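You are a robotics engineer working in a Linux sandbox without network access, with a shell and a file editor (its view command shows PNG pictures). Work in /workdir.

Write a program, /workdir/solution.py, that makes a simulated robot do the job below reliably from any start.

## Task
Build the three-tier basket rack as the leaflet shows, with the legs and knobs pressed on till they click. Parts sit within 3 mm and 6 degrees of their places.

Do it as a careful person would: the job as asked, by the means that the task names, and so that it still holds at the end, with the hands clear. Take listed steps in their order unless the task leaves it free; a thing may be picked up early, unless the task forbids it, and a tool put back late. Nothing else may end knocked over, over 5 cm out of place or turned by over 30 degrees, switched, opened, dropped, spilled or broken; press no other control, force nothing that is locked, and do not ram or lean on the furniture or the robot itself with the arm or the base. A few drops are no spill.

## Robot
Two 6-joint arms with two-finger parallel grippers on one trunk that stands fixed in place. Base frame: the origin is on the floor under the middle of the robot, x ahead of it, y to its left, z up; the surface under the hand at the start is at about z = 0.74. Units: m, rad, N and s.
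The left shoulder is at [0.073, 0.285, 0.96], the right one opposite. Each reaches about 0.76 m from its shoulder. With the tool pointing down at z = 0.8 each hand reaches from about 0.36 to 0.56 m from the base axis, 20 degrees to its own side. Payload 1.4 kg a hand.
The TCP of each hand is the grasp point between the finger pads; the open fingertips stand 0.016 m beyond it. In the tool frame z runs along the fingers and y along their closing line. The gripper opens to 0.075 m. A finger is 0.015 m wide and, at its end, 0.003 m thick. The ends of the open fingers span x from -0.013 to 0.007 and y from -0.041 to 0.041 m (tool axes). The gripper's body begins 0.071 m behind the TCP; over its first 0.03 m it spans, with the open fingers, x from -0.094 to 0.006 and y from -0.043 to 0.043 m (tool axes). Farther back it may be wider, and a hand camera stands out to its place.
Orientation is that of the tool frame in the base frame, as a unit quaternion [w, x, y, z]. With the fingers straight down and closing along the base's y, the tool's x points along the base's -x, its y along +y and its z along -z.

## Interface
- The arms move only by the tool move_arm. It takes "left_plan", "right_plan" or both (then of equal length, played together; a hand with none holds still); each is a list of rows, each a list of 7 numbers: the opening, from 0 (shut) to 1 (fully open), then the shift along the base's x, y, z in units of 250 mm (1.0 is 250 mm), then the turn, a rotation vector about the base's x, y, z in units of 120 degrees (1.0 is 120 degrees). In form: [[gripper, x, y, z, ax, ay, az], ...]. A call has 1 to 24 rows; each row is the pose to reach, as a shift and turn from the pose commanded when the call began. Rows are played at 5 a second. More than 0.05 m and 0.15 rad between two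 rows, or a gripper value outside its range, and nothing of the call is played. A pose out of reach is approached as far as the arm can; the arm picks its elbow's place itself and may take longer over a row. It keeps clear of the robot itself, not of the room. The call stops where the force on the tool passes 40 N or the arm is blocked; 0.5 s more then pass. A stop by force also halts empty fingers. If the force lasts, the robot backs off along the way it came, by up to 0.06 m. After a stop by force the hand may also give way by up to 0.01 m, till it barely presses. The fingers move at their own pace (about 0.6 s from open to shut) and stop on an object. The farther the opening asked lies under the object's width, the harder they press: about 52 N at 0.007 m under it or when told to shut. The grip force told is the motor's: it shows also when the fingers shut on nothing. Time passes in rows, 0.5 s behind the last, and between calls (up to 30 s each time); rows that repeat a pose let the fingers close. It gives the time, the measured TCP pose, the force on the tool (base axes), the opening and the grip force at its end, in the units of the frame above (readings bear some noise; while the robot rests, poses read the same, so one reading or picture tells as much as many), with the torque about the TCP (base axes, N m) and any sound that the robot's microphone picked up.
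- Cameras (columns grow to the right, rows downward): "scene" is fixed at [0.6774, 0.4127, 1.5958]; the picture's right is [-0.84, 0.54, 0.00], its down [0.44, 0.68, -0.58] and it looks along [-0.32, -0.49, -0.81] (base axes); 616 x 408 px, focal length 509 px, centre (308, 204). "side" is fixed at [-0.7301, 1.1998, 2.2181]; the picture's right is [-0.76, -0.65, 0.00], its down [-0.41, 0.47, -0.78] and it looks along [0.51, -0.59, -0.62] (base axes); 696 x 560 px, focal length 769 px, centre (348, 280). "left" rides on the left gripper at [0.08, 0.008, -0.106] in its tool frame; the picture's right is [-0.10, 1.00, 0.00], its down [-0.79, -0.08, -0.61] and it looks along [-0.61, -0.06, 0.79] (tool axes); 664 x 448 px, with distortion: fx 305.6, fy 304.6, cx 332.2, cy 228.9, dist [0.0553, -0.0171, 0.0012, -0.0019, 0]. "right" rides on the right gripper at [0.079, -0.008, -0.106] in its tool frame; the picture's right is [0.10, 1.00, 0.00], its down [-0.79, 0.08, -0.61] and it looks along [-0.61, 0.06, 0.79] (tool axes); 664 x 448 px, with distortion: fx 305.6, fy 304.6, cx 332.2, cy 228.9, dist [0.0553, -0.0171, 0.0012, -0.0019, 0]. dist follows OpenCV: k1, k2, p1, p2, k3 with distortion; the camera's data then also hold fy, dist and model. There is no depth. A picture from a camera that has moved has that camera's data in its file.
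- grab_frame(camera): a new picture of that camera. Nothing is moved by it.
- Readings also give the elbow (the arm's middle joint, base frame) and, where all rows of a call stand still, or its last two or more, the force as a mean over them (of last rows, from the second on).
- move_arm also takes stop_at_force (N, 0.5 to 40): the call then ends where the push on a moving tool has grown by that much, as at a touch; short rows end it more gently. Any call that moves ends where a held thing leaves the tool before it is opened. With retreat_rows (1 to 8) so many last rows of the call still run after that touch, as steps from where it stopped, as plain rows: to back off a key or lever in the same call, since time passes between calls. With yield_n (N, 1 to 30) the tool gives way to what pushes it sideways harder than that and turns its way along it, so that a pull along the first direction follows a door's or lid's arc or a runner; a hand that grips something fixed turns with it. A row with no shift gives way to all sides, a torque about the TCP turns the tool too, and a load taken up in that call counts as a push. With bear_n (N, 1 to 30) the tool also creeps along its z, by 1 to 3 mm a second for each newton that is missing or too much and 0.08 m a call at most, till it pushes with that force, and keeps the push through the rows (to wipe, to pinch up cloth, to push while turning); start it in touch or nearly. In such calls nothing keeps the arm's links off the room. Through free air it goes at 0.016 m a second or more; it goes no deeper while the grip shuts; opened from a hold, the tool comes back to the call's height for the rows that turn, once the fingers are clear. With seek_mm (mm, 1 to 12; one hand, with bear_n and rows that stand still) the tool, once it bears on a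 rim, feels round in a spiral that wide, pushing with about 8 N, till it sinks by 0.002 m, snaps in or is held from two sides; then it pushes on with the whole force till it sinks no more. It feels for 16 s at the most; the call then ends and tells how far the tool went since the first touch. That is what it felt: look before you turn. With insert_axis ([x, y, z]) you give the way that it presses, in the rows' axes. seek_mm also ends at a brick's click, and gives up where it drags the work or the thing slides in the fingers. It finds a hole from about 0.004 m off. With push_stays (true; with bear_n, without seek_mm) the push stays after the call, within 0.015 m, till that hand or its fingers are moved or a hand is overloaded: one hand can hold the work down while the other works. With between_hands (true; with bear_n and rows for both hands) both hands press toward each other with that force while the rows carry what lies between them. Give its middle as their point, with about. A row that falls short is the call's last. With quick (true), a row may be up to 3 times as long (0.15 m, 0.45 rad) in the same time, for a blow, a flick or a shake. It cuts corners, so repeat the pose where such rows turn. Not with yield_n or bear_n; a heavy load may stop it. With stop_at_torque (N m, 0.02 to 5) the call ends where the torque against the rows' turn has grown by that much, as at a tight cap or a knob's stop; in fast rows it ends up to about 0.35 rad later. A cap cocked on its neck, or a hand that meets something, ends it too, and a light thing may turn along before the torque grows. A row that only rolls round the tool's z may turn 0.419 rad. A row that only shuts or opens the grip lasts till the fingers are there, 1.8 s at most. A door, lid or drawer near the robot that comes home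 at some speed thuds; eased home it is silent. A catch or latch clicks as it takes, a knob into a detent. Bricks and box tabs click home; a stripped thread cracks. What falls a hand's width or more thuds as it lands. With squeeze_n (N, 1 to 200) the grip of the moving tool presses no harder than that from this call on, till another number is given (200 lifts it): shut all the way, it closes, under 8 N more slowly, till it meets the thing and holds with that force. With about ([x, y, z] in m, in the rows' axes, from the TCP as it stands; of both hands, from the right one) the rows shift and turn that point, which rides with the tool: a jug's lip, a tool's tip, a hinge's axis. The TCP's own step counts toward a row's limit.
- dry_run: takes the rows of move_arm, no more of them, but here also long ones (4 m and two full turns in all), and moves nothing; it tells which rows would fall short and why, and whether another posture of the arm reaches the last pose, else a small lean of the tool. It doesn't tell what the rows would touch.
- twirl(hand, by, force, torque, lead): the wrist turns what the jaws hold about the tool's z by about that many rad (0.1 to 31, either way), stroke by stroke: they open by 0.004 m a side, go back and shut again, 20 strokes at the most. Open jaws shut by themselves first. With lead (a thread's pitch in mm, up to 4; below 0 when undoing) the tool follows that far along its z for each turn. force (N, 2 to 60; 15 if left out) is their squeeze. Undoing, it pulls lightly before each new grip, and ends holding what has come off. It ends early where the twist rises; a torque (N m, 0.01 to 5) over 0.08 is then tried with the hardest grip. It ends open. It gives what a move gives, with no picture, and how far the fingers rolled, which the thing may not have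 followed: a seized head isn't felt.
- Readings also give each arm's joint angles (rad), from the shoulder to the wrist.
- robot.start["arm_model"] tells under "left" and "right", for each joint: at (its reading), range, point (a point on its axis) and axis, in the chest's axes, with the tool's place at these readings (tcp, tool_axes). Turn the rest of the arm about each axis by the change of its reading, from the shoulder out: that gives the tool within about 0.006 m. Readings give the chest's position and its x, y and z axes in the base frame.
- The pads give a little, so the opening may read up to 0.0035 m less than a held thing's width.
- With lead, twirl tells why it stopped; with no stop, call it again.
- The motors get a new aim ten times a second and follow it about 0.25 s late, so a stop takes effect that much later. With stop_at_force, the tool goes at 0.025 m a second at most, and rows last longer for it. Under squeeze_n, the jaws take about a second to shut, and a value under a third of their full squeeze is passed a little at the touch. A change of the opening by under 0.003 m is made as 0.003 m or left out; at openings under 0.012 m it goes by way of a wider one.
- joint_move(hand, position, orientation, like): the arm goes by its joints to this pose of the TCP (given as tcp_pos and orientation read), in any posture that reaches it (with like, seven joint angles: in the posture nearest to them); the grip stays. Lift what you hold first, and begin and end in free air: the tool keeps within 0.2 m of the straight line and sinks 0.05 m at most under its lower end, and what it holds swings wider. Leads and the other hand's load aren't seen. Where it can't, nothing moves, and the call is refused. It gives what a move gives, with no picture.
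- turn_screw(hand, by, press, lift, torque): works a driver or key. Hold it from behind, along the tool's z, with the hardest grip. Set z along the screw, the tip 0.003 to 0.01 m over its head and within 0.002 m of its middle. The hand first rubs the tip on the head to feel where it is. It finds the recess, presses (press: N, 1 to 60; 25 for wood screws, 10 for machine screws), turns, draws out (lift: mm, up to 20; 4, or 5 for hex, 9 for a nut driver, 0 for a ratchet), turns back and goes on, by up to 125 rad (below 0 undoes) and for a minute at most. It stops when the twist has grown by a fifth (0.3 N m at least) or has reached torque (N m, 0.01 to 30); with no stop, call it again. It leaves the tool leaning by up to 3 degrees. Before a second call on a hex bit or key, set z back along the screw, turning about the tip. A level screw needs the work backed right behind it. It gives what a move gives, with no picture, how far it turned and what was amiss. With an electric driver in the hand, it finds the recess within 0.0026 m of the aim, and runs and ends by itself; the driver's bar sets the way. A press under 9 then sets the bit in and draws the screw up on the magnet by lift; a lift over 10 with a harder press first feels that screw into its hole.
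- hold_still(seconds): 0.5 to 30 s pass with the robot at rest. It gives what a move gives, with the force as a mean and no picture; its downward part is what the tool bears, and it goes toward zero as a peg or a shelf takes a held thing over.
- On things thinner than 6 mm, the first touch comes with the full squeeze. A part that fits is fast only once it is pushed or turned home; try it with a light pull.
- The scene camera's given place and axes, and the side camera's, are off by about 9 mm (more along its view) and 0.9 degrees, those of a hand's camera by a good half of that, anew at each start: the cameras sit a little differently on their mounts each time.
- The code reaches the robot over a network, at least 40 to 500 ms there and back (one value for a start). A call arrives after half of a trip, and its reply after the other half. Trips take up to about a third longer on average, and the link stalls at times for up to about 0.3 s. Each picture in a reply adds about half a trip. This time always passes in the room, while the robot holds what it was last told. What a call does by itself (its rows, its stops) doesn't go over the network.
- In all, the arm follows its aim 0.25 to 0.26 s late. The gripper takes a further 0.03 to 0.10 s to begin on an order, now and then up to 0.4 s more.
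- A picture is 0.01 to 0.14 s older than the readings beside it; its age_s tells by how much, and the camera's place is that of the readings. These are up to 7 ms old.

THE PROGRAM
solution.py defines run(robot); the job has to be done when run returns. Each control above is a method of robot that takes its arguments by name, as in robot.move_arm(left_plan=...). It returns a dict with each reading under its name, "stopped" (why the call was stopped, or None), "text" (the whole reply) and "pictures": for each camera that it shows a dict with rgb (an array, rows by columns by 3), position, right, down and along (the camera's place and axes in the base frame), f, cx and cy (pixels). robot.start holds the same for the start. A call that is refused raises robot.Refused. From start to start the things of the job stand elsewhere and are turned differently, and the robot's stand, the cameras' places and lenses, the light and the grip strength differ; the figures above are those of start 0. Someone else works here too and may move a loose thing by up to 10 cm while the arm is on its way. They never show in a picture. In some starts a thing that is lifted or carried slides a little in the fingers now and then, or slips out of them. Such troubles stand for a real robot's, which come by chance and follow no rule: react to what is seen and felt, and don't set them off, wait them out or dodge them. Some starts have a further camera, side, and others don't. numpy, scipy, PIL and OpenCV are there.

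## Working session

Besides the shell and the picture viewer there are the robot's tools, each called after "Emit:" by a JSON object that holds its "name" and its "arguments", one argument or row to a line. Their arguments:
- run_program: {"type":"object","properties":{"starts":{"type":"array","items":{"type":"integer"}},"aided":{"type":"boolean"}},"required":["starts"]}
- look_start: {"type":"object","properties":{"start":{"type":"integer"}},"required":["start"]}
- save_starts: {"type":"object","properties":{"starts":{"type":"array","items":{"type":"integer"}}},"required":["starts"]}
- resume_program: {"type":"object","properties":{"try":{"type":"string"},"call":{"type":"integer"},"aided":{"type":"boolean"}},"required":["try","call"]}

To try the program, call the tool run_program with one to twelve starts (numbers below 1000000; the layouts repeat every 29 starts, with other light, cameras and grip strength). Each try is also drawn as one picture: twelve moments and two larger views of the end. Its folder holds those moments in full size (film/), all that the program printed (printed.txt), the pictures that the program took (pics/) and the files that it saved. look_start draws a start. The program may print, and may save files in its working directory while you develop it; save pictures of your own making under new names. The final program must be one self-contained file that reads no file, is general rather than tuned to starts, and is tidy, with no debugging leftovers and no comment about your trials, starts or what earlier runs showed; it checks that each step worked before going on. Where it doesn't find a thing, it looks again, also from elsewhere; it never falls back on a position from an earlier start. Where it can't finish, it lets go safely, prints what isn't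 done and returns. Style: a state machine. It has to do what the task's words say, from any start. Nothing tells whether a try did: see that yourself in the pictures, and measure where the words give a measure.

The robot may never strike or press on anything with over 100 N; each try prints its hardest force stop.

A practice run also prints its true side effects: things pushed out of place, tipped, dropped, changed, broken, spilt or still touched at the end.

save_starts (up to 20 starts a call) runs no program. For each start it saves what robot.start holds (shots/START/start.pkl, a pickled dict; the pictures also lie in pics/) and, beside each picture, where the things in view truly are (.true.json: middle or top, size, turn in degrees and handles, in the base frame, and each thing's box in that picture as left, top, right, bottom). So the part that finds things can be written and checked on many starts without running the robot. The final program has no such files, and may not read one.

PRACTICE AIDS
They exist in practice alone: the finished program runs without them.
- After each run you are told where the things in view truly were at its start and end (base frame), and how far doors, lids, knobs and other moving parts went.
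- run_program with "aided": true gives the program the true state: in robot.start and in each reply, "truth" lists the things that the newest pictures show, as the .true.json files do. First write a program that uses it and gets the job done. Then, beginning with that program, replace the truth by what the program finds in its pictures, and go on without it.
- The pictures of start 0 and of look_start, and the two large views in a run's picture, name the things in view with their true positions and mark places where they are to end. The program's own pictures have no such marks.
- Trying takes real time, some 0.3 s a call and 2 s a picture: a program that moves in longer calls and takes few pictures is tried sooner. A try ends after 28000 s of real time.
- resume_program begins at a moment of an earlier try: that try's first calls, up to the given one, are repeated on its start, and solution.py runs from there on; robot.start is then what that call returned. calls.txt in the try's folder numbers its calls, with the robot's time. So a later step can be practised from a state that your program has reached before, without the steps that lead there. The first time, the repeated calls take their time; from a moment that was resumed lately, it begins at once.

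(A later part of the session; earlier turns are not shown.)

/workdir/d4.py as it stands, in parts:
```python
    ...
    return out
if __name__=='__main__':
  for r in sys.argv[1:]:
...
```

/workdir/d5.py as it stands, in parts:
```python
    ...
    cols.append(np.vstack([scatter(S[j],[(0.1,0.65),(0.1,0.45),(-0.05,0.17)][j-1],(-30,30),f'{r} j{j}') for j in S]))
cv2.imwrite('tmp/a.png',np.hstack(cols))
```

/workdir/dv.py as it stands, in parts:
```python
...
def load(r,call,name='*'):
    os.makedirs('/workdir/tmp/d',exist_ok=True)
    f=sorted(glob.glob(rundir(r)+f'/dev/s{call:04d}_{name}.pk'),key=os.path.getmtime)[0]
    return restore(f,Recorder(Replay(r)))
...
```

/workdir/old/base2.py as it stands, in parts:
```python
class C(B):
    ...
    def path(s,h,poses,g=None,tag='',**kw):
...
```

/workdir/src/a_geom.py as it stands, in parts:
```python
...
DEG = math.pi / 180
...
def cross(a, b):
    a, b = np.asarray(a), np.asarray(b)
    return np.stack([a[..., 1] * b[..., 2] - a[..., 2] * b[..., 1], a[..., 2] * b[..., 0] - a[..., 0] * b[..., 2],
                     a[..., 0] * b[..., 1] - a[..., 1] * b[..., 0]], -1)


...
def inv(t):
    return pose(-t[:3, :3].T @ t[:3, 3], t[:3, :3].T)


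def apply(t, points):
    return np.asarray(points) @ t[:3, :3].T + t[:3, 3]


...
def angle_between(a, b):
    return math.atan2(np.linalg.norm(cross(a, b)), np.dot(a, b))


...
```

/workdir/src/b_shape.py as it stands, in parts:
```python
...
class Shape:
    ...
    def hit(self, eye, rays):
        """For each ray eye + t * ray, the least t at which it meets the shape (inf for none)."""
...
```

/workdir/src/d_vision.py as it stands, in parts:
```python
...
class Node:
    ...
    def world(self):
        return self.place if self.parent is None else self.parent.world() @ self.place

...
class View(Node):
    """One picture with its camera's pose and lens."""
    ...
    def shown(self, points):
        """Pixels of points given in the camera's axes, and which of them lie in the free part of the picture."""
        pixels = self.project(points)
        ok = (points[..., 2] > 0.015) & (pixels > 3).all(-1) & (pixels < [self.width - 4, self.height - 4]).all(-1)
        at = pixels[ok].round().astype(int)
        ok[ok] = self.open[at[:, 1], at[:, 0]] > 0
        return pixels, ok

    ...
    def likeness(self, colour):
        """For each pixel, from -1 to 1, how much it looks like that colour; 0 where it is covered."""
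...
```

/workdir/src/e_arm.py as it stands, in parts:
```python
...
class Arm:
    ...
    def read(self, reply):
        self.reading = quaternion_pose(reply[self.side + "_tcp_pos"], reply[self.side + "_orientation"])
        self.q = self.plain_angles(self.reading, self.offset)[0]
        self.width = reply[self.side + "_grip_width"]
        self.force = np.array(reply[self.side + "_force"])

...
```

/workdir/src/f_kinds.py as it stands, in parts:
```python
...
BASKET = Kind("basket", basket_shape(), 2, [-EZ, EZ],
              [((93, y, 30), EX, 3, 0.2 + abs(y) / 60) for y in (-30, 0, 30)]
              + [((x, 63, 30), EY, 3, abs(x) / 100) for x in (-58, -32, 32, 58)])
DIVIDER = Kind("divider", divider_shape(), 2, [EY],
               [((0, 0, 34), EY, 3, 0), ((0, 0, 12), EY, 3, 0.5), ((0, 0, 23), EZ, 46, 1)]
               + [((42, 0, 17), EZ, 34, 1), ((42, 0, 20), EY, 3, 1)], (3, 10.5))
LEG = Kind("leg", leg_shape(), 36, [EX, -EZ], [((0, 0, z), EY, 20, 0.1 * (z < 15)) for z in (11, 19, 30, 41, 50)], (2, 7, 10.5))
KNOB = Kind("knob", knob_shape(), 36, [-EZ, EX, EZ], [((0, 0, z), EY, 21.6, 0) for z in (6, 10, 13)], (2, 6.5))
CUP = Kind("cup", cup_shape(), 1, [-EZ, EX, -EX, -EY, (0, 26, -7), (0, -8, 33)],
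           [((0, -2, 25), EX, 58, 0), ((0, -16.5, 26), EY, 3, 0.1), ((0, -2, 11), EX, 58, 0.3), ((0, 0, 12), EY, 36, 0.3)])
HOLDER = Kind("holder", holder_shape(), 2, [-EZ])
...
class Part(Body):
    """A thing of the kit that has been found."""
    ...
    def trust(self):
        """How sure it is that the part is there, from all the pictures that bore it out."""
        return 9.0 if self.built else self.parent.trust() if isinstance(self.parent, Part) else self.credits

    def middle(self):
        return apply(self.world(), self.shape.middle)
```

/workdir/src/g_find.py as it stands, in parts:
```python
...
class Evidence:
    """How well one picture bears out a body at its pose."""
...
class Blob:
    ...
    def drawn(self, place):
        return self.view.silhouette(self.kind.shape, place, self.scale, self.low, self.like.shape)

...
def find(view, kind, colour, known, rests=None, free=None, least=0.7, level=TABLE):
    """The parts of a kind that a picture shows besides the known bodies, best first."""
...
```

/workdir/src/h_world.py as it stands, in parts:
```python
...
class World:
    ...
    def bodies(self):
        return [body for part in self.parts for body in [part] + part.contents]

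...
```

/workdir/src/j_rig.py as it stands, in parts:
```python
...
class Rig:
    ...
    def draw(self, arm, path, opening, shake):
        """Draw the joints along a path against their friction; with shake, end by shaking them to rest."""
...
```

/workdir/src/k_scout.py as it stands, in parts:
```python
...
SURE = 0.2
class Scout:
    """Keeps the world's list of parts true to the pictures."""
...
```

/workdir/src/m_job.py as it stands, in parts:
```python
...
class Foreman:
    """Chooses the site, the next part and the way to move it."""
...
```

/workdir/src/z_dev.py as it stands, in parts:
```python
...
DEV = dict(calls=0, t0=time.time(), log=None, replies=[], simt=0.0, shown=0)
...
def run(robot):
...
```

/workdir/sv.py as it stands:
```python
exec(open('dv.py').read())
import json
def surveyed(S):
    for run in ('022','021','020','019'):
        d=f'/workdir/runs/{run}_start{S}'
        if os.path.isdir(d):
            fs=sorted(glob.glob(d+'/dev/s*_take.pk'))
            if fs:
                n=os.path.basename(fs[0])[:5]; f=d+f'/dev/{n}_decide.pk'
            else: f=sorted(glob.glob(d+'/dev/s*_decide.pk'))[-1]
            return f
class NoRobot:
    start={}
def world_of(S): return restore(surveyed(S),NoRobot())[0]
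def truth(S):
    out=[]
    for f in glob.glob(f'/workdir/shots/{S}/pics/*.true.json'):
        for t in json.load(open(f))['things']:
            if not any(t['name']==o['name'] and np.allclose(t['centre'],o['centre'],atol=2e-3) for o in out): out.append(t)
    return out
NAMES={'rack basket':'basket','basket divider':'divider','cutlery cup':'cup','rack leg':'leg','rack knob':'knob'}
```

```bash
cd /workdir && sed -n 140,303p src/d_vision.py; cat > t2.py <<'E'
exec(open('sv.py').read())
def views_of(S):
    f=surveyed(S); r=f.split('/')[3]; last=int(os.path.basename(f)[1:5])
    job,state=load(r,0,'survey'); V=[]
    old=Scout.observe
    def ob(self,view,known_only=False):
        V.append(view); return old(self,view,known_only)
    Scout.observe=ob; pl=Foreman.plan
    def stop(*a): raise SystemExit
    Foreman.plan=stop; Foreman.choose_site=stop
    DEV['log']=open('/dev/null','w')
    try: job.run(state)
    except SystemExit as e: print(S,e)
    Scout.observe=old
    return job,V
if __name__=='__main__':
  ims=[]
  for S,p in ((7,(0.27,0.23)),(21,(0.39,0.11)),(24,(0.52,0.05)),(25,(0.67,0.09)),(22,(0.4,0.29)),(6,(.55,.19))):
    job,V=views_of(S)
    t=min((t for t in truth(S) if t['name']=='rack leg'),key=lambda t:np.linalg.norm(np.array(t['centre'][:2])-p))
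    row=[]
    for v in V:
        u,ok=v.shown(apply(inv(v.world()),np.array([t['centre']])))
        if ok[0]:
            d=np.linalg.norm(v.world()[:3,3]-t['centre'])
            c=cv2.getRectSubPix(v.rgb[...,::-1].astype(np.uint8),(100,100),tuple(map(float,u[0])))
            l=cv2.getRectSubPix(np.clip(128+100*v.likeness('white'),0,255).astype(np.uint8),(100,100),tuple(map(float,u[0])))
            im=np.vstack([cv2.resize(c,(150,150),interpolation=cv2.INTER_CUBIC),cv2.cvtColor(cv2.resize(l,(150,150)),cv2.COLOR_GRAY2BGR)[40:110]])
            cv2.putText(im,f'{S} {d:.2f}',(2,12),0,.45,(0,0,255),1); row.append((d,im))
    row=[r[1] for r in sorted(row,key=lambda r:r[0])[:8]]
    row+=[np.zeros((220,150,3),np.uint8)]*(8-len(row)); ims.append(np.hstack(row))
  cv2.imwrite('tmp/a.png',np.vstack(ims))
E
time python3 t2.py
```

```text
                         & (np.abs(small[0] - local[0]) < 8 * limit)).astype(np.float32)
                weight = cv2.GaussianBlur(bench, (0, 0), 6) + 0.02
                local = [cv2.GaussianBlur(c * bench, (0, 0), 6) / weight for c in small[:2]]
            self.maps["channels"] = [light, blue, red] + [cv2.resize(c, (self.width, self.height)) for c in local]
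        return self.maps["channels"]

    def likeness(self, colour):
        """For each pixel, from -1 to 1, how much it looks like that colour; 0 where it is covered."""
        if colour not in self.maps:
            light, blue, red, local_light, local_blue = self.channels()
            tests = COLOURS[colour](light, blue, red, light - local_light, blue - local_blue)
            like = np.clip(np.minimum.reduce(tests), -1, 1)
            if colour in HOLED:
                _, labels, stats, _ = cv2.connectedComponentsWithStats((like < 0.3).astype(np.uint8), connectivity=4)
                like[(stats[:, 4] < 150)[labels]] = 1
            self.maps[colour] = like
        return self.maps[colour] * self.open

    def edge_field(self):
        """For each pixel, the way that an edge nearby runs: its strength times cosine and sine of twice its angle."""
        gx, gy = (cv2.Sobel(cv2.GaussianBlur(self.rgb, (0, 0), 0.7), cv2.CV_32F, *order) / 8 for order in ((1, 0), (0, 1)))
        field = np.dstack([(gx * gx - gy * gy).sum(2), 2 * (gx * gy).sum(2)])
        return cv2.GaussianBlur(field * (self.open / (np.linalg.norm(field, axis=2) + 50))[..., None], (0, 0), 1.2)

    def scan(self, bodies, others, node, nudges, spread):
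        """Move the node that the bodies ride on by the likely nudge that lays most of their edges on the picture's."""
        outlines = [self.outline(body, others) for body in bodies]
        points = np.vstack([apply(inv(node.world()) @ body.world(), o[0]) for body, o in zip(bodies, outlines)])
        every = len(points) // 400 + 1
        points, (nx, ny) = points[::every], np.vstack([o[2] for o in outlines])[::every].T
        if len(points):
            places = poses(node.place[:3, 3] + nudges[:, :3], Rotation.from_rotvec(nudges[:, 3:]).as_matrix() @ node.place[:3, :3])
            cameras = inv(self.world()) @ node.world() @ inv(node.place) @ places
            field, ways, scores = self.edge_field(), np.stack([nx * nx - ny * ny, 2 * nx * ny], 1), []
            for chunk in np.array_split(cameras, len(cameras) // 1000 + 1):
                pixels = self.project(points @ np.swapaxes(chunk[:, :3, :3], 1, 2) + chunk[:, None, :3, 3])
                scores.append((sample(field, pixels) * ways).sum(2).mean(1))
            node.place = places[(np.concatenate(scores) - 0.02 * np.log1p(((nudges / spread) ** 2).sum(1))).argmax()]

    def may_hide(self, body, behind):
        a, b = (apply(x.world(), x.shape.middle) - self.world()[:3, 3] for x in (body, behind))
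        halves = [math.asin(min(x.shape.radius / math.sqrt(v @ v), 1)) for x, v in ((body, a), (behind, b))]
        return a @ b > math.cos(sum(halves)) * math.sqrt((a @ a) * (b @ b))

    def outline(self, body, others):
        """The body's visible edge points: in its own axes, as pixels, their outward normals, and which are outline."""
        relative = inv(self.world()) @ body.world()
        eye = inv(relative)[:3, 3]
        points, tangents = body.shape.in_sight(eye)
        ok = self.shown(apply(relative, points))[1]
        points, tangents = points[ok], tangents[ok]
        rays = points - eye
        aside = unit(cross(rays, tangents)) * (1.5 / self.focus[0] * np.linalg.norm(rays, axis=1))[:, None]
        free, free_back = np.isinf(body.shape.hit(eye, rays + aside)), np.isinf(body.shape.hit(eye, rays - aside))
        aside[free_back] *= -1
        ok = np.ones(len(points), bool)
        for other in others:
            if other is not body and self.may_hide(other, body):
                into = inv(other.world()) @ body.world()
                for k in (-1.5, 1.5):
                    ok &= other.shape.hit(apply(into, eye), (rays + k * aside) @ into[:3, :3].T) > 1
        points, tangents, aside = points[ok], tangents[ok], aside[ok]
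        pixels = self.project(apply(relative, points))
        normals = unit(self.project(apply(relative, points + 1e-4 * tangents)) - pixels)[:, ::-1] * [-1, 1]
        normals *= np.sign((normals * (self.project(apply(relative, points + aside)) - pixels)).sum(1))[:, None]
        return points, pixels, normals, (free ^ free_back)[ok]

    def colour_edges(self, colour, pixels, normals, reach):
        """Along each normal: how far out the colour ends, and a weight."""
        steps = np.arange(-reach - 4.0, reach + 4.1)
        line = pixels[:, None] + normals[:, None] * steps[:, None]
        inside = (line > 0).all(-1) & (line < [self.width - 1, self.height - 1]).all(-1)
        total = np.cumsum(sample(self.likeness(colour), line) * inside, 1)
        score = np.minimum(total[:, 4:-4] - total[:, :-8], total[:, 4:-4] - total[:, 8:]) / 4
        steps = steps[4:-4] + 0.5
        best = (score - 0.3 * np.abs(steps) / reach).argmax(1)
        return steps[best], 1.0 * (score[np.arange(len(best)), best] > 0.3)

    def sharp_edges(self, pixels, normals, reach):
        """Along each normal: how far out the strongest nearby edge lies, and a weight."""
        steps = np.arange(-reach - 1, reach + 1.1, 0.5)
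        line = pixels[:, None] + normals[:, None] * steps[:, None]
        along = (normals[:, ::-1] * [-1, 1])[:, None]
        colours = sum(sample(self.rgb, line + k * along) for k in (-1, 0, 1)) / 3
        slope, steps = np.linalg.norm(colours[:, 2:] - colours[:, :-2], axis=2), steps[1:-1]
        peak = (slope[:, 1:-1] >= slope[:, 2:]) & (slope[:, 1:-1] > slope[:, :-2])
        best = (slope[:, 1:-1] * peak * np.exp(-0.5 * (steps[1:-1] / reach) ** 2)).argmax(1)
        rows = np.arange(len(best))
        before, top, after = (slope[rows, best + k] for k in range(3))
        shift = np.clip(0.25 * (before - after) / np.minimum(before - 2 * top + after, -1e-6), -0.5, 0.5)
        return steps[best + 1] + shift, np.clip(top / 30, 0, 1) * (peak[rows, best] & (top > 8))


class Match:
    """A body's edges in one view, and where the picture has them."""

    def __init__(self, view, body, others, coarse):
        self.view, self.body, self.coarse = view, body, coarse
        self.points, _, self.normals, self.outer = view.outline(body, others)
        if coarse:
            self.points, self.normals, self.outer = (a[self.outer] for a in (self.points, self.normals, self.outer))
        self.found = self.weights = None

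    def in_camera(self):
        return apply(inv(self.view.world()) @ self.body.world(), self.points)

    def search(self, reach):
        pixels = self.view.project(self.in_camera())
        if self.coarse:
            offsets, weights = self.view.colour_edges(self.body.colour, pixels, self.normals, reach)
        else:
            offsets, weights = self.view.sharp_edges(pixels, self.normals, reach)
        self.found, self.weights = pixels + self.normals * offsets[:, None], weights * np.where(self.outer, 1, 0.5)

    def errors(self):
        return ((self.found - self.view.project(self.in_camera())) * self.normals).sum(1)

    def slopes(self, free):
        """How each edge point moves along its normal with a nudge of each free node."""
        seen, world = self.in_camera(), apply(self.body.world(), self.points)
        pull = np.c_[self.normals, -(self.normals * seen[:, :2]).sum(1) / seen[:, 2]]
        pull = (pull * (self.view.focus[0] / seen[:, 2:])) @ self.view.world()[:3, :3].T
        slopes = np.zeros((len(seen), len(free), 6))
        for k, node in enumerate(free):
            sign = (node in self.body.chain()) - (node in self.view.chain())
            if sign:
                axes = node.parent.world()[:3, :3] if node.parent else np.eye(3)
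                slopes[:, k] = sign * np.c_[pull @ axes, cross(world - node.world()[:3, 3], pull) @ axes]
        return slopes.reshape(len(seen), -1)


class Fit:
    """Moves the free nodes ({node: six standard deviations}) till the bodies' edges lie on the pictures' edges."""

    def __init__(self, views, free, bodies, others=(), reach=8):
        self.free, self.priors = list(free), [node.place for node in free]
        self.stiffness = 1 / np.concatenate([np.asarray(free[node], float) for node in free]) ** 2
        self.information = np.diag(self.stiffness)
        stages = [(r, r) for r in (30, 20, 12, 7, 4) if r <= reach] + [(2.5, 2), (1.5, 1.5)]
        for stage in stages:
            self.matches = [Match(view, body, list(bodies) + list(others), stage[0] > 3)
                            for view in views for body in bodies]
            self.matches = [m for m in self.matches if len(m.points)]
            for r in stage:
                for match in self.matches:
                    match.search(r)
                for share in (0.8, 0.6, 0.5) if r > 3 else (0.5, 0.4, 0.3):
                    self.step(r * share, 1 / max(r / 2, 1) ** 2)

    def step(self, scale, trust):
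        self.information = np.diag(self.stiffness)
        push = -self.stiffness * np.concatenate([gap(n.place, p) for n, p in zip(self.free, self.priors)])
        for match in self.matches:
            errors, slopes = match.errors(), match.slopes(self.free)
            weights = trust * match.weights / (1 + (errors / scale) ** 2) ** 2
            self.information += slopes.T @ (slopes * weights[:, None])
            push += slopes.T @ (weights * errors)
        for node, d in zip(self.free, np.linalg.solve(self.information, push).reshape(-1, 6)):
            node.place = nudge(node.place, d)

    def spread(self, node):
        """The covariance of a free node's pose."""
        k = 6 * self.free.index(node)
        return np.linalg.inv(self.information)[k:k + 6, k:k + 6]
7 
21 
24 
25 
22 
6 
real	1m50.248s
user	2m3.961s
sys	0m0.492s
```

View /workdir/tmp/a.png

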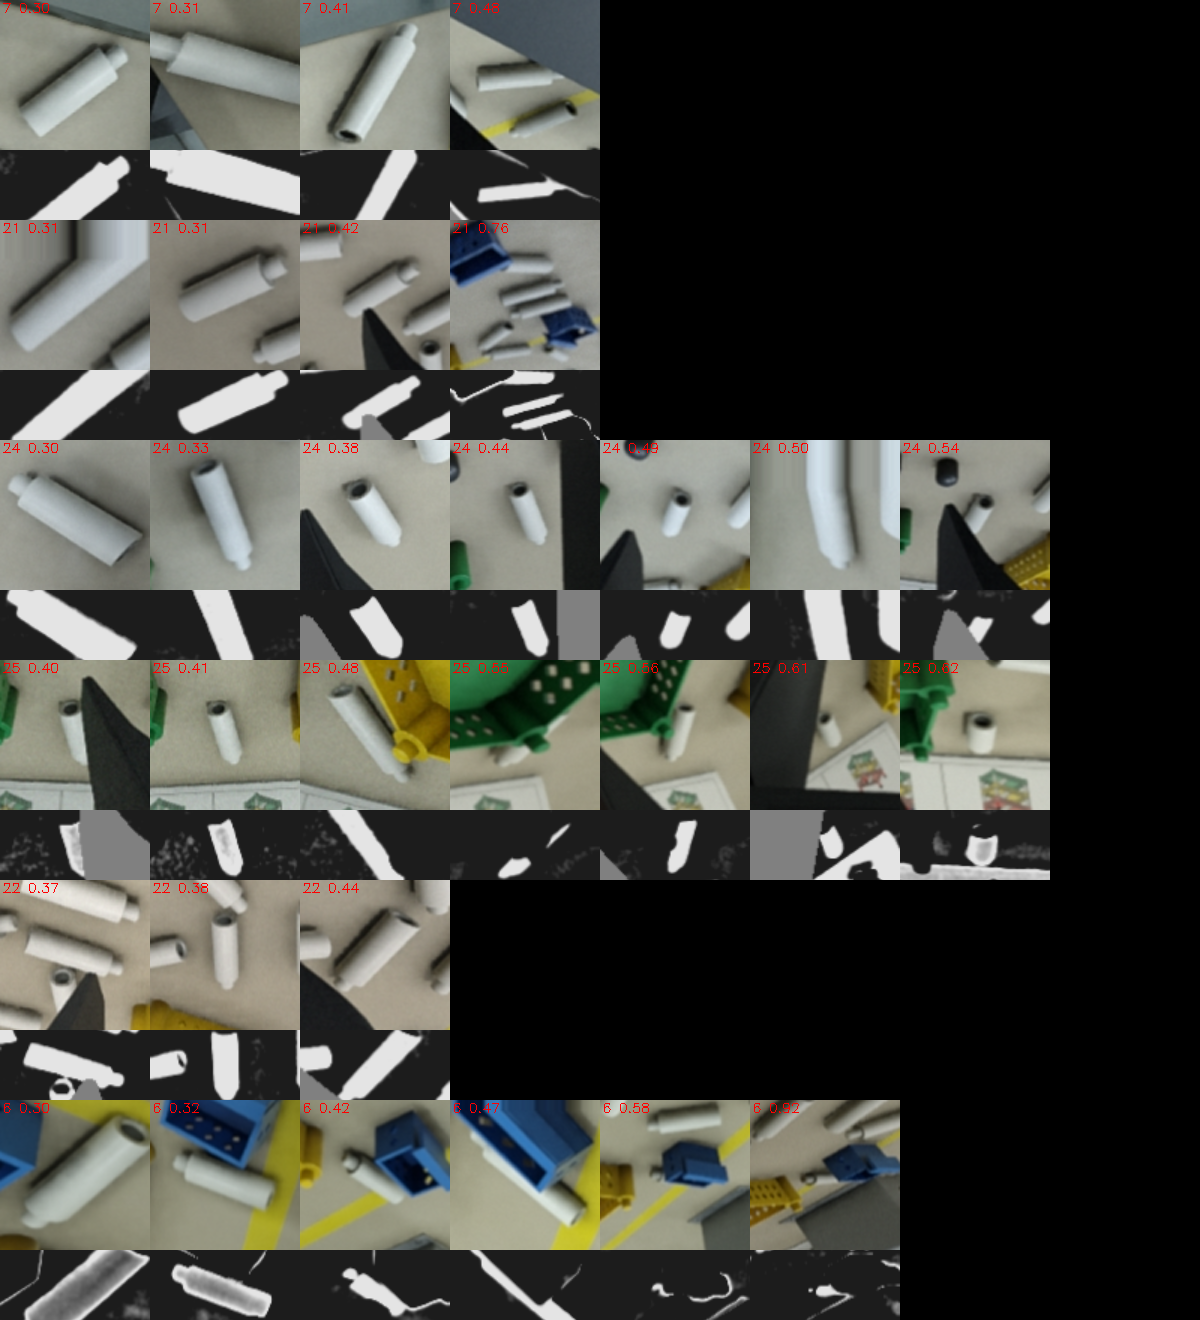

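```bash
cd /workdir && cat > t3.py <<'E'
__name__='x'
exec(open('t2.py').read())
ims=[]
for S,p in ((7,(0.27,0.23)),(21,(0.39,0.11)),(24,(0.52,0.05)),(25,(0.67,0.09)),(22,(0.4,0.29)),(6,(.55,.19))):
    job,V=views_of(S)
    t=min((t for t in truth(S) if t['name']=='rack leg'),key=lambda t:np.linalg.norm(np.array(t['centre'][:2])-p))
    print(S,t['centre'],t['yaw'])
    known=[b for b in job.world.bodies() if np.linalg.norm((b.middle()-t['centre'])[:2])>0.036 or b.kind is not LEG]
    row=[]
    for k,v in enumerate(V):
        u,ok=v.shown(apply(inv(v.world()),np.array([t['centre']])))
        d=np.linalg.norm(v.world()[:3,3]-t['centre'])
        if ok[0] and d<0.5:
            f=[n for n in find(v,LEG,'white',known,least=0.2) if np.linalg.norm((n.middle()-t['centre'])[:2])<0.05]
            s=f' v{k} d{d:.2f} '
            for n in f:
                e=Evidence(v,n,known); s+=f'[{(n.middle()-t["centre"])*1e3//1} sc{n.score:.2f} sh{e.shown:.2f} e{e.edges:.2f} f{e.fill:.2f} sp{e.spill:.2f}] '
            print(s)
            im=drawn(v,f,2.0,known); row.append(cv2.getRectSubPix(im,(200,200),tuple(map(float,u[0]*2))))
    row=row[:6]; row+=[np.zeros((200,200,3),np.uint8)]*(6-len(row)); ims.append(np.hstack(row))
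cv2.imwrite('tmp/a.png',np.vstack(ims))
E
time python3 t3.py
```

```text
7 
7 [0.268, 0.226, 0.75] 138.0
 v1 d0.31 [[7. 1. 0.] sc0.96 sh0.90 e0.96 f1.00 sp0.02] 
 v9 d0.30 [[8. 4. 0.] sc0.70 sh1.00 e0.53 f0.96 sp0.01] 
 v13 d0.41 [[ 4. 12.  0.] sc0.60 sh1.00 e0.41 f0.88 sp0.01] 
 v20 d0.48 [[ 4. -1.  0.] sc0.66 sh1.00 e0.72 f0.56 sp0.00] 
21 
21 [0.389, 0.114, 0.75] 159.0
 v0 d0.31 [[-6.  3.  0.] sc0.66 sh1.00 e0.44 f0.99 sp0.00] 
 v3 d0.42 [[-4.  4.  0.] sc0.69 sh0.92 e0.49 f1.00 sp0.00] 
 v8 d0.31 [[-9.  1.  0.] sc0.62 sh0.44 e0.47 f1.00 sp0.00] 
24 
24 [0.518, 0.05, 0.75] 1.0
 v0 d0.49 [[26.  1.  0.] sc0.70 sh1.00 e0.50 f1.00 sp0.00] 
 v4 d0.33 [[ 9. -1.  0.] sc0.80 sh1.00 e0.67 f1.00 sp0.01] 
 v8 d0.38 [[19.  0.  0.] sc0.73 sh1.00 e0.58 f0.94 sp0.00] 
 v9 d0.30 [[3. 1. 0.] sc0.88 sh1.00 e0.83 f0.94 sp0.00] 
 v18 d0.44 [[18.  4.  0.] sc0.76 sh1.00 e0.60 f0.99 sp0.00] 
 v20 d0.50 [[1. 5. 0.] sc0.90 sh0.50 e0.93 f1.00 sp0.00] 
25 
25 [0.67, 0.089, 0.75] 9.0
 v0 d0.41 [[16.  3.  0.] sc0.80 sh1.00 e0.66 f1.00 sp0.00] 
 v3 d0.40 [[18.  6.  0.] sc0.72 sh0.54 e0.62 f0.99 sp0.00] 
 v17 d0.48 [[12. -7.  0.] sc0.63 sh0.97 e0.40 f1.00 sp0.01] 
22 
22 [0.4, 0.294, 0.75] -4.0
 v2 d0.44 [[ 4. -4.  0.] sc0.70 sh0.95 e0.79 f0.60 sp0.01] 
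 v15 d0.38 [[-7.  1.  0.] sc0.79 sh0.98 e0.72 f0.88 sp0.01] 
 v20 d0.37 [[ 3. -6.  0.] sc0.73 sh0.95 e0.60 f0.93 sp0.00] 
6 
6 [0.549, 0.191, 0.75] -90.0
 v0 d0.32 [[ 3. -2.  0.] sc0.71 sh0.95 e0.61 f0.92 sp0.01] 
 v2 d0.42 [[3. 5. 0.] sc0.77 sh0.77 e0.71 f0.93 sp0.02] 
 v4 d0.47 [[ 0. -2.  0.] sc0.60 sh0.68 e0.51 f0.87 sp0.01] 
 v11 d0.30 
real	2m2.602s
user	2m16.341s
sys	0m0.523s
```

View /workdir/tmp/a.png

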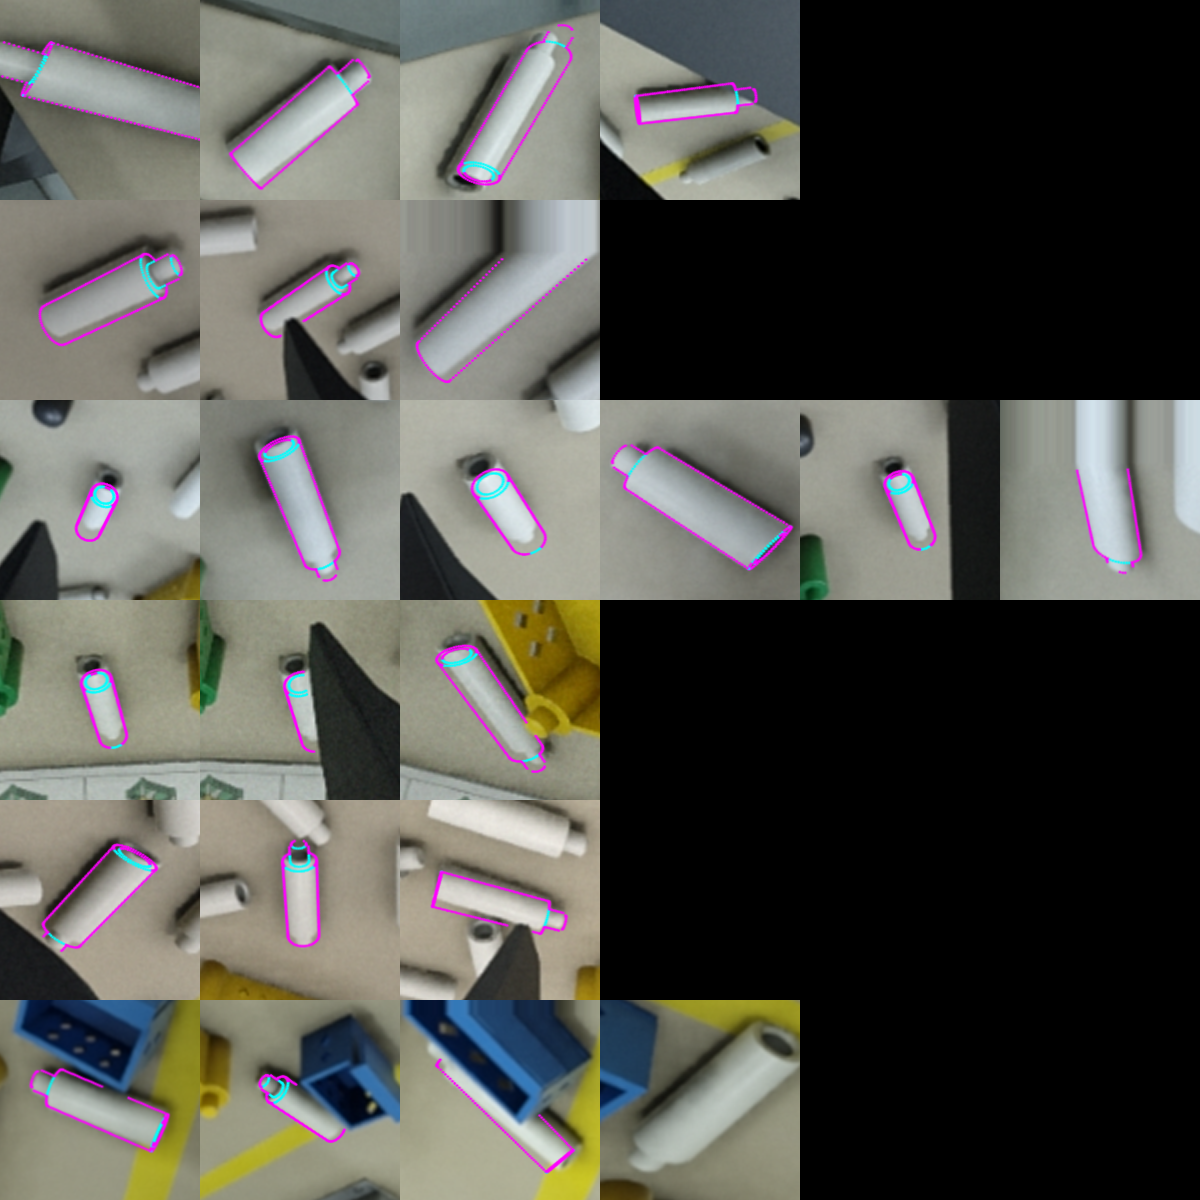

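```bash
cd /workdir && df -h . | tail -1 && mkdir -p tmp/views && cat > t4.py <<'E'
__name__='x'
exec(open('t2.py').read())
for S in range(int(sys.argv[1]),29,2):
    try:
        job,V=views_of(S)
    except Exception as e:
        print(S,'ERR',e); continue
    out=[]
    for v in V:
        out.append(dict(rgb=cv2.imencode('.png',v.rgb.astype(np.uint8))[1],open=cv2.imencode('.png',v.open.astype(np.uint8))[1],place=v.world(),table=v.table,focus=v.focus,centre=v.centre,lens=v.lens))
    pickle.dump((out,[(b.kind.name,b.colour,b.world(),b.trust()) for b in job.world.bodies()]),open(f'tmp/views/{S}.pk','wb'))
    print(S,len(V),flush=True)
E
(python3 t4.py 0 > tmp/o0.txt 2>&1 & python3 t4.py 1 > tmp/o1.txt 2>&1; wait); cat tmp/o0.txt tmp/o1.txt | tr '\n' ';'; sed -n 1,139p src/c_parts.py | grep -n -A22 'def leg_shape\|^COLOURS'
```

```text
/dev/vda        252G  4.3G   77G   6% /
0 ;0 8;2 ;2 13;4 ;4 21;6 ;6 23;8 ;8 10;10 ;10 10;12 ;12 10;14 ;14 12;16 ;16 21;18 ;18 21;20 ;20 21;22 ;22 22;24 ;24 23;26 ;26 14;28 ;28 21;1 ;1 10;3 ;3 20;5 ;5 22;7 ;7 21;9 replay diverged at 47: move_arm vs grab_frame;9 17;11 replay diverged at 53: move_arm vs grab_frame;11 19;13 ;13 9;15 ;15 17;17 replay diverged at 55: grab_frame vs move_arm;17 19;19 ;19 11;21 ;21 21;23 ;23 10;25 ;25 21;27 ;27 16;7:COLOURS = {  # tests on light, blueness, redness, and on the first two against the bench nearby
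8-    "green": lambda light, blue, red, lift, tint: [(0.15 * np.clip(light + 0.6, 0, 0.4) - red - 0.16) / 0.1,
9-                                                   (0.2 - blue - red * 0.2) / 0.1],
10-    "red": lambda light, blue, red, lift, tint: [(red - 0.45) / 0.15],
11-    "yellow": lambda light, blue, red, lift, tint: [(-blue - 0.5) / 0.2, (0.42 - red) / 0.08, (red + 0.1) / 0.08,
12-                                                    (-blue - 2.6 * red) / 0.1],
13-    "blue": lambda light, blue, red, lift, tint: [(blue - 0.45) / 0.15],
14-    "wood": lambda light, blue, red, lift, tint: [(-blue - 0.13) / 0.06, (red - 0.07) / 0.04, (0.5 - red) / 0.08,
15-                                                  (blue + 3.2 * red) / 0.08, (-blue - 0.6 * red) / 0.08],
16-    "black": lambda light, blue, red, lift, tint: [(2.4 * np.clip(blue, 0, 0.25) - light - 0.85) / 0.2, (blue + 0.24) / 0.08,
17-                                                   (0.5 - blue) / 0.1, (0.21 - np.abs(red + 0.03)) / 0.06],
18-    "white": lambda light, blue, red, lift, tint: [(tint - 0.032) / 0.02 + lift / 0.16, (0.16 - blue) / 0.03,
19-                                                   (0.085 - np.abs(red)) / 0.03, (light + 0.55) / 0.15,
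20-                                                   (tint + 0.04) / 0.03],
21-    "bench": lambda light, blue, red, lift, tint: [(0.04 - np.abs(tint)) / 0.015, (0.05 - np.abs(red)) / 0.02,
22-                                                   (light + 0.7) / 0.15],
23-}
24-
25-
26-def basket_shape(post=10.9, deck=41.5, stud=5.4, top=53.6, wx=94.55, wy=64.55, wall=3.1, rim=41.9, floor=5.9):
27-    s = Shape(2.5)
28-    for i in (-1, 1):
29-        for j in (-1, 1):
--
40:def leg_shape(radius=10.0, body=59.7, stud=5.5, top=71.7, bevel=1.2):
41-    s = Shape(1.5)
42-    s.cylinder(0, 0, (0, body), radius)
43-    s.cylinder(0, 0, (body, top - bevel), stud, (True, False))
44-    s.circle(0, 0, 0, 7.2)
45-    s.cylinder(0, 0, (top - bevel, top), stud - bevel, (False, True))
46-    return s.finish()
47-
48-
49-def knob_shape(radius=10.8, side=16.0, top=24.0):
50-    s = Shape(1.0)
51-    s.cylinder(0, 0, (0, side), radius, (True, False))
52-    s.dome(side, radius, top - side)
53-    return s.finish()
54-
55-
56-def divider_shape(half=60.6, thick=1.5, top=34.0, tab=46.0, tab_foot=22.0, tab_top=16.0):
57-    s = Shape(2.0)
58-    s.box((-half, half), (-thick, thick), (0, top), edges=False)
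59-    grip = [(-tab_foot, top), (tab_foot, top), (tab_top, tab), (-tab_top, tab)]
60-    s.prism(*[[(x, y, z) for x, z in grip] for y in (-thick, thick)], edges=False)
61-    side = [(half, 0), (half, top), (tab_foot, top), (tab_top, tab)]
62-    outline = side + [(-x, z) for x, z in side[::-1]]
```

```bash
cd /workdir && cat > legt.py <<'E'
exec(open('sv.py').read())
KN={k.name:k for k in (BASKET,DIVIDER,LEG,KNOB,CUP,HOLDER)}
def stored(S):
    vs,bs=pickle.load(open(f'tmp/views/{S}.pk','rb')); V=[]
    for d in vs:
        v=View(dict(rgb=cv2.imdecode(d['rgb'],1),f=d['focus'][0],fy=d['focus'][1],cx=d['centre'][0]+.5,cy=d['centre'][1]+.5,dist=d['lens']),d['place'])
        v.open=cv2.imdecode(d['open'],0).astype(np.float32); v.table=d['table']; V.append(v)
    return V,[Part(KN[k],c,p) for k,c,p,t in bs if t>=SURE]
def legs_of(S): return [t for t in truth(S) if t['name']=='rack leg']
def bench(starts,step=2,draw=False):
    rows=[]; false=[]; ims=[]; t0=time.process_time(); nv=0
    for S in starts:
        V,B=stored(S); known=[b for b in B if b.kind is not LEG]; T=legs_of(S)
        for k,v in list(enumerate(V))[::step]:
            F=find(v,LEG,'white',known,least=0.3); nv+=1; used=set()
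            for t in T:
                c=np.array(t['centre']); ax=np.array([math.cos(t['yaw']*DEG),math.sin(t['yaw']*DEG),0])
                u,ok=v.shown(apply(inv(v.world()),np.array([c,c+.036*ax,c-.036*ax]))); d=np.linalg.norm(v.world()[:3,3]-c)
                f=[n for n in F if np.linalg.norm((n.middle()-c)[:2])<0.04]
                n=min(f,key=lambda n:np.linalg.norm(n.middle()-c)) if f else None
                if n: used.add(n)
                hid=any(np.isfinite(b.shape.hit(apply(inv(b.world()),v.world()[:3,3]),(np.array([c,c+.03*ax,c-.03*ax])-v.world()[:3,3])@b.world()[:3,:3])).any() and np.linalg.norm(b.middle()-v.world()[:3,3])<d for b in known)
                if ok.all() and d<0.55 and not hid:
                    if n: rows.append((S,k,d,n.score,(n.middle()-c)@ax*1e3,cross(n.middle()-c,ax)[2]*1e3,angle_between(n.place[:3,2],ax)/DEG))
                    else: rows.append((S,k,d,0,0,0,0))
                    r=rows[-1]
                    if draw and draw(r): 
                        im=cv2.getRectSubPix(drawn(v,[n] if n else [],2.0,known),(170,170),tuple(map(float,u[0]*2))); cv2.putText(im,f'{S}.{k} {r[3]:.2f} {r[4]:.0f}',(2,12),0,.45,(0,0,255),1); ims.append(im)
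            false+=[(S,k,round(n.score,2),*n.middle()[:2].round(2)) for n in F if n not in used and n.score>0.6]
    R=np.array(rows); good=(np.abs(R[:,4])<12)&(R[:,6]<12)
    print('n',len(R),'ms/view',round((time.process_time()-t0)/nv*1e3))
    for th in (0.6,0.7,0.8): print(f' score>{th}: right {np.mean(good&(R[:,3]>th)):.2f} shifted {np.mean(~good&(R[:,6]<90)&(R[:,3]>th)):.3f} flipped {np.mean((R[:,6]>90)&(R[:,3]>th)):.3f} false {sum(f[2]>th for f in false)}')
    print(' none',np.mean(R[:,3]==0).round(2))
    if ims:
        ims=ims[:35]; ims+=[np.zeros((170,170,3),np.uint8)]*(-len(ims)%7); cv2.imwrite('tmp/a.png',np.vstack([np.hstack(ims[i:i+7]) for i in range(0,len(ims),7)]))
    return R,false
E
cat > t5.py <<'E'
exec(open('legt.py').read())
R,F=bench(range(0,29),3)
print([tuple(map(float,f)) for f in F])
E
time python3 t5.py; sed -n 1,147p src/b_shape.py | grep -n -A32 'def edges\|def in_sight' | head -70
```

```text
n 275 ms/view 426
 score>0.6: right 0.63 shifted 0.127 flipped 0.153 false 79
 score>0.7: right 0.47 shifted 0.084 flipped 0.124 false 31
 score>0.8: right 0.39 shifted 0.033 flipped 0.069 false 7
 none 0.02
[(0.0, 3.0, 0.62, 0.21, -0.23), (1.0, 0.0, 0.91, 0.55, 0.13), (1.0, 0.0, 0.81, 0.41, 0.24), (1.0, 0.0, 0.77, 0.36, 0.44), (1.0, 0.0, 0.61, 0.32, 0.16), (1.0, 3.0, 0.87, 0.43, -0.23), (1.0, 6.0, 0.64, 0.44, -0.22), (1.0, 9.0, 0.69, 0.33, 0.16), (2.0, 0.0, 0.7, 0.86, 0.64), (2.0, 0.0, 0.63, 0.53, 0.5), (2.0, 3.0, 0.63, 0.69, 0.16), (2.0, 3.0, 0.62, 0.7, 0.13), (2.0, 12.0, 0.73, 0.72, 0.19), (3.0, 0.0, 0.66, 0.7, -0.31), (3.0, 0.0, 0.61, 0.71, -0.32), (3.0, 3.0, 0.72, 0.74, 0.59), (3.0, 3.0, 0.69, 0.64, 0.32), (3.0, 3.0, 0.67, 0.77, 0.55), (3.0, 3.0, 0.64, 0.57, 0.32), (3.0, 15.0, 0.72, 0.87, 0.54), (5.0, 12.0, 0.63, 0.88, 0.61), (5.0, 21.0, 0.69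, 0.76, -0.09), (6.0, 0.0, 0.79, 0.82, 0.56), (6.0, 0.0, 0.68, 0.82, 0.66), (6.0, 0.0, 0.61, 0.64, 0.41), (6.0, 21.0, 0.63, 0.74, -0.31), (6.0, 21.0, 0.63, 0.75, -0.39), (6.0, 21.0, 0.62, 0.85, -0.23), (7.0, 9.0, 0.67, 0.6, 0.5), (7.0, 9.0, 0.66, 0.73, -0.0), (7.0, 12.0, 0.82, 0.73, -0.16), (7.0, 12.0, 0.78, 0.47, 0.36), (7.0, 12.0, 0.64, 0.74, -0.31), (7.0, 12.0, 0.62, 0.87, -0.28), (8.0, 0.0, 0.82, 0.89, -0.34), (8.0, 0.0, 0.65, 0.78, -0.31), (8.0, 9.0, 0.73, 0.84, -0.25), (8.0, 9.0, 0.65, 0.76, -0.31), (9.0, 3.0, 0.64, 0.6, 0.53), (11.0, 15.0, 0.7, 0.69, 0.52), (11.0, 15.0, 0.67, 0.83, -0.02), (11.0, 15.0, 0.67, 0.69, 0.48), (11.0, 15.0, 0.61, 0.83, 0.05), (11.0, 18.0, 0.89, 0.89, 0.63), (12.0, 3.0, 0.75, 0.82, 0.1), (12.0, 9.0, 0.87, 0.8, 0.59), (12.0, 9.0, 0.72, 0.55, 0.47), (12.0, 9.0, 0.64, 0.41, 0.31), (13.0, 0.0, 0.75, 0.2, -0.01), (14.0, 6.0, 0.64, 0.69, 0.62), (16.0, 0.0, 0.8, 0.74, -0.22), (16.0, 3.0, 0.78, 0.79, -0.01), (16.0, 15.0, 0.72, 0.84, -0.44), (16.0, 18.0, 0.6, 0.32, 0.36), (17.0, 0.0, 0.63, 0.53, 0.27), (17.0, 3.0, 0.63, 0.84, -0.2), (17.0, 9.0, 0.6, 0.51, 0.41), (19.0, 3.0, 0.63, 0.56, 0.58), (19.0, 9.0, 0.76, 0.72, -0.04), (20.0, 0.0, 0.73, 0.25, 0.07), (21.0, 3.0, 0.8, 0.64, 0.57), (21.0, 3.0, 0.72, 0.58, 0.48), (21.0, 3.0, 0.64, 0.79, -0.23), (23.0, 0.0, 0.66, 0.83, 0.14), (23.0, 9.0, 0.73, 0.86, 0.18), (24.0, 0.0, 0.72, 0.79, -0.06), (25.0, 0.0, 0.65, 0.91, -0.3), (25.0, 0.0, 0.61, 0.78, -0.19), (25.0, 6.0, 0.68, 0.78, -0.2), (25.0, 9.0, 0.77, 0.57, 0.52), (26.0, 0.0, 0.7, 0.57, 0.47), (26.0, 0.0, 0.7, 0.76, -0.26), (27.0, 6.0, 0.8, 0.81, 0.18), (28.0, 0.0, 0.76, 0.64, 0.48), (28.0, 0.0, 0.7, 0.59, 0.43), (28.0, 0.0, 0.6, 0.73, 0.66), (28.0, 3.0, 0.61, 0.6, 0.47), (28.0, 12.0, 0.67, 0.41, -0.51), (28.0, 12.0, 0.64, 0.77, -0.36), (28.0, 18.0, 0.78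, 0.72, -0.31), (28.0, 18.0, 0.72, 0.62, 0.29), (28.0, 18.0, 0.61, 0.81, -0.34)]
74:    def edges(self, eye):
75-        """Points and tangents of the sharp edges, and of the round surfaces' outlines as seen from eye."""
76-        points, tangents = [self.points], [self.tangents]
77-        if len(self.limbs):
78-            axis, radius = self.limbs[:, :3], self.limbs[:, 3:]
79-            to_eye = (eye - axis) * [1, 1, 0]
80-            cos = np.minimum(radius / np.maximum(np.linalg.norm(to_eye, axis=1, keepdims=True), 1e-6), 1)
81-            for side in (-1, 1):
82-                points.append(axis + radius * (unit(to_eye) * cos + side * cross(EZ, unit(to_eye)) * np.sqrt(1 - cos ** 2)))
83-                tangents.append(np.tile(EZ, (len(axis), 1)))
84-        for centre, radii in self.domes:
85-            to_eye = (eye - centre) / radii
86-            cos, around = min(1 / np.linalg.norm(to_eye), 1), ring(0, 0, 0, 1, 70) @ turn_onto(EZ, to_eye).T
87-            points.append(centre + (unit(to_eye) * cos + around * math.sqrt(1 - cos * cos)) * radii)
88-            tangents.append(unit(cross(to_eye, around) * radii))
89-        return np.vstack(points), np.vstack(tangents)
90-
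91:    def in_sight(self, eye):
92-        """The edge points and tangents that the shape itself doesn't hide from eye."""
93-        points, tangents = self.edges(eye)
94-        ok = self.hit(eye, points - eye) > 1 - 0.0005 / np.linalg.norm(points - eye, axis=1)
95-        return points[ok], tangents[ok]
96-
97-    def hit(self, eye, rays):
98-        """For each ray eye + t * ray, the least t at which it meets the shape (inf for none)."""
99-        first = np.full(len(rays), np.inf)
100-        to_middle = self.middle - eye
101-        miss = to_middle @ to_middle - (rays @ to_middle) ** 2 / (rays * rays).sum(1)
102-        near = np.flatnonzero(miss < self.radius ** 2)
103-        if not len(near):
104-            return first
105-        d = rays[near]
106-        best = np.full(len(d), np.inf)
107-        with np.errstate(divide="ignore", invalid="ignore"):
108-            for planes in self.hulls:
109-                rate = planes[:, :3] @ d.T
110-                t = -(planes[:, :3] @ eye + planes[:, 3])[:, None] / rate
111-                enter, leave = np.where(rate < 0, t, 0).max(0), np.where(rate > 0, t, np.inf).min(0)
112-                best = np.where(enter < leave, np.minimum(best, enter), best)
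113-            a = d[:, 0] ** 2 + d[:, 1] ** 2
114-            for x, y, z0, z1, radius in self.cylinders:
115-                ox, oy = eye[0] - x, eye[1] - y
116-                b = d[:, 0] * ox + d[:, 1] * oy
117-                root = np.sqrt(b * b - a * (ox * ox + oy * oy - radius * radius))
118-                t0, t1 = (z0 - eye[2]) / d[:, 2], (z1 - eye[2]) / d[:, 2]
119-                enter = np.maximum(np.maximum((-b - root) / a, np.minimum(t0, t1)), 0)
120-                leave = np.minimum((-b + root) / a, np.maximum(t0, t1))
121-                best = np.where(enter < leave, np.minimum(best, enter), best)
122-            for centre, radii in self.domes:
123-                o, e = (eye - centre) / radii, d / radii
real	1m13.432s
user	1m13.452s
sys	0m0.148s
```

```bash
cd /workdir && cat > t5.py <<'E'
exec(open('legt.py').read())
R,F=bench(range(0,29,2),3,lambda r:r[3]>0.6 and (abs(r[4])>12 or r[6]>12) or r[3]==0)
E
time python3 t5.py
```

```text
n 139 ms/view 440
 score>0.6: right 0.66 shifted 0.108 flipped 0.144 false 36
 score>0.7: right 0.50 shifted 0.072 flipped 0.108 false 15
 score>0.8: right 0.37 shifted 0.036 flipped 0.043 false 2
 none 0.01
real	0m39.462s
user	0m39.475s
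sys	0m0.176s
```

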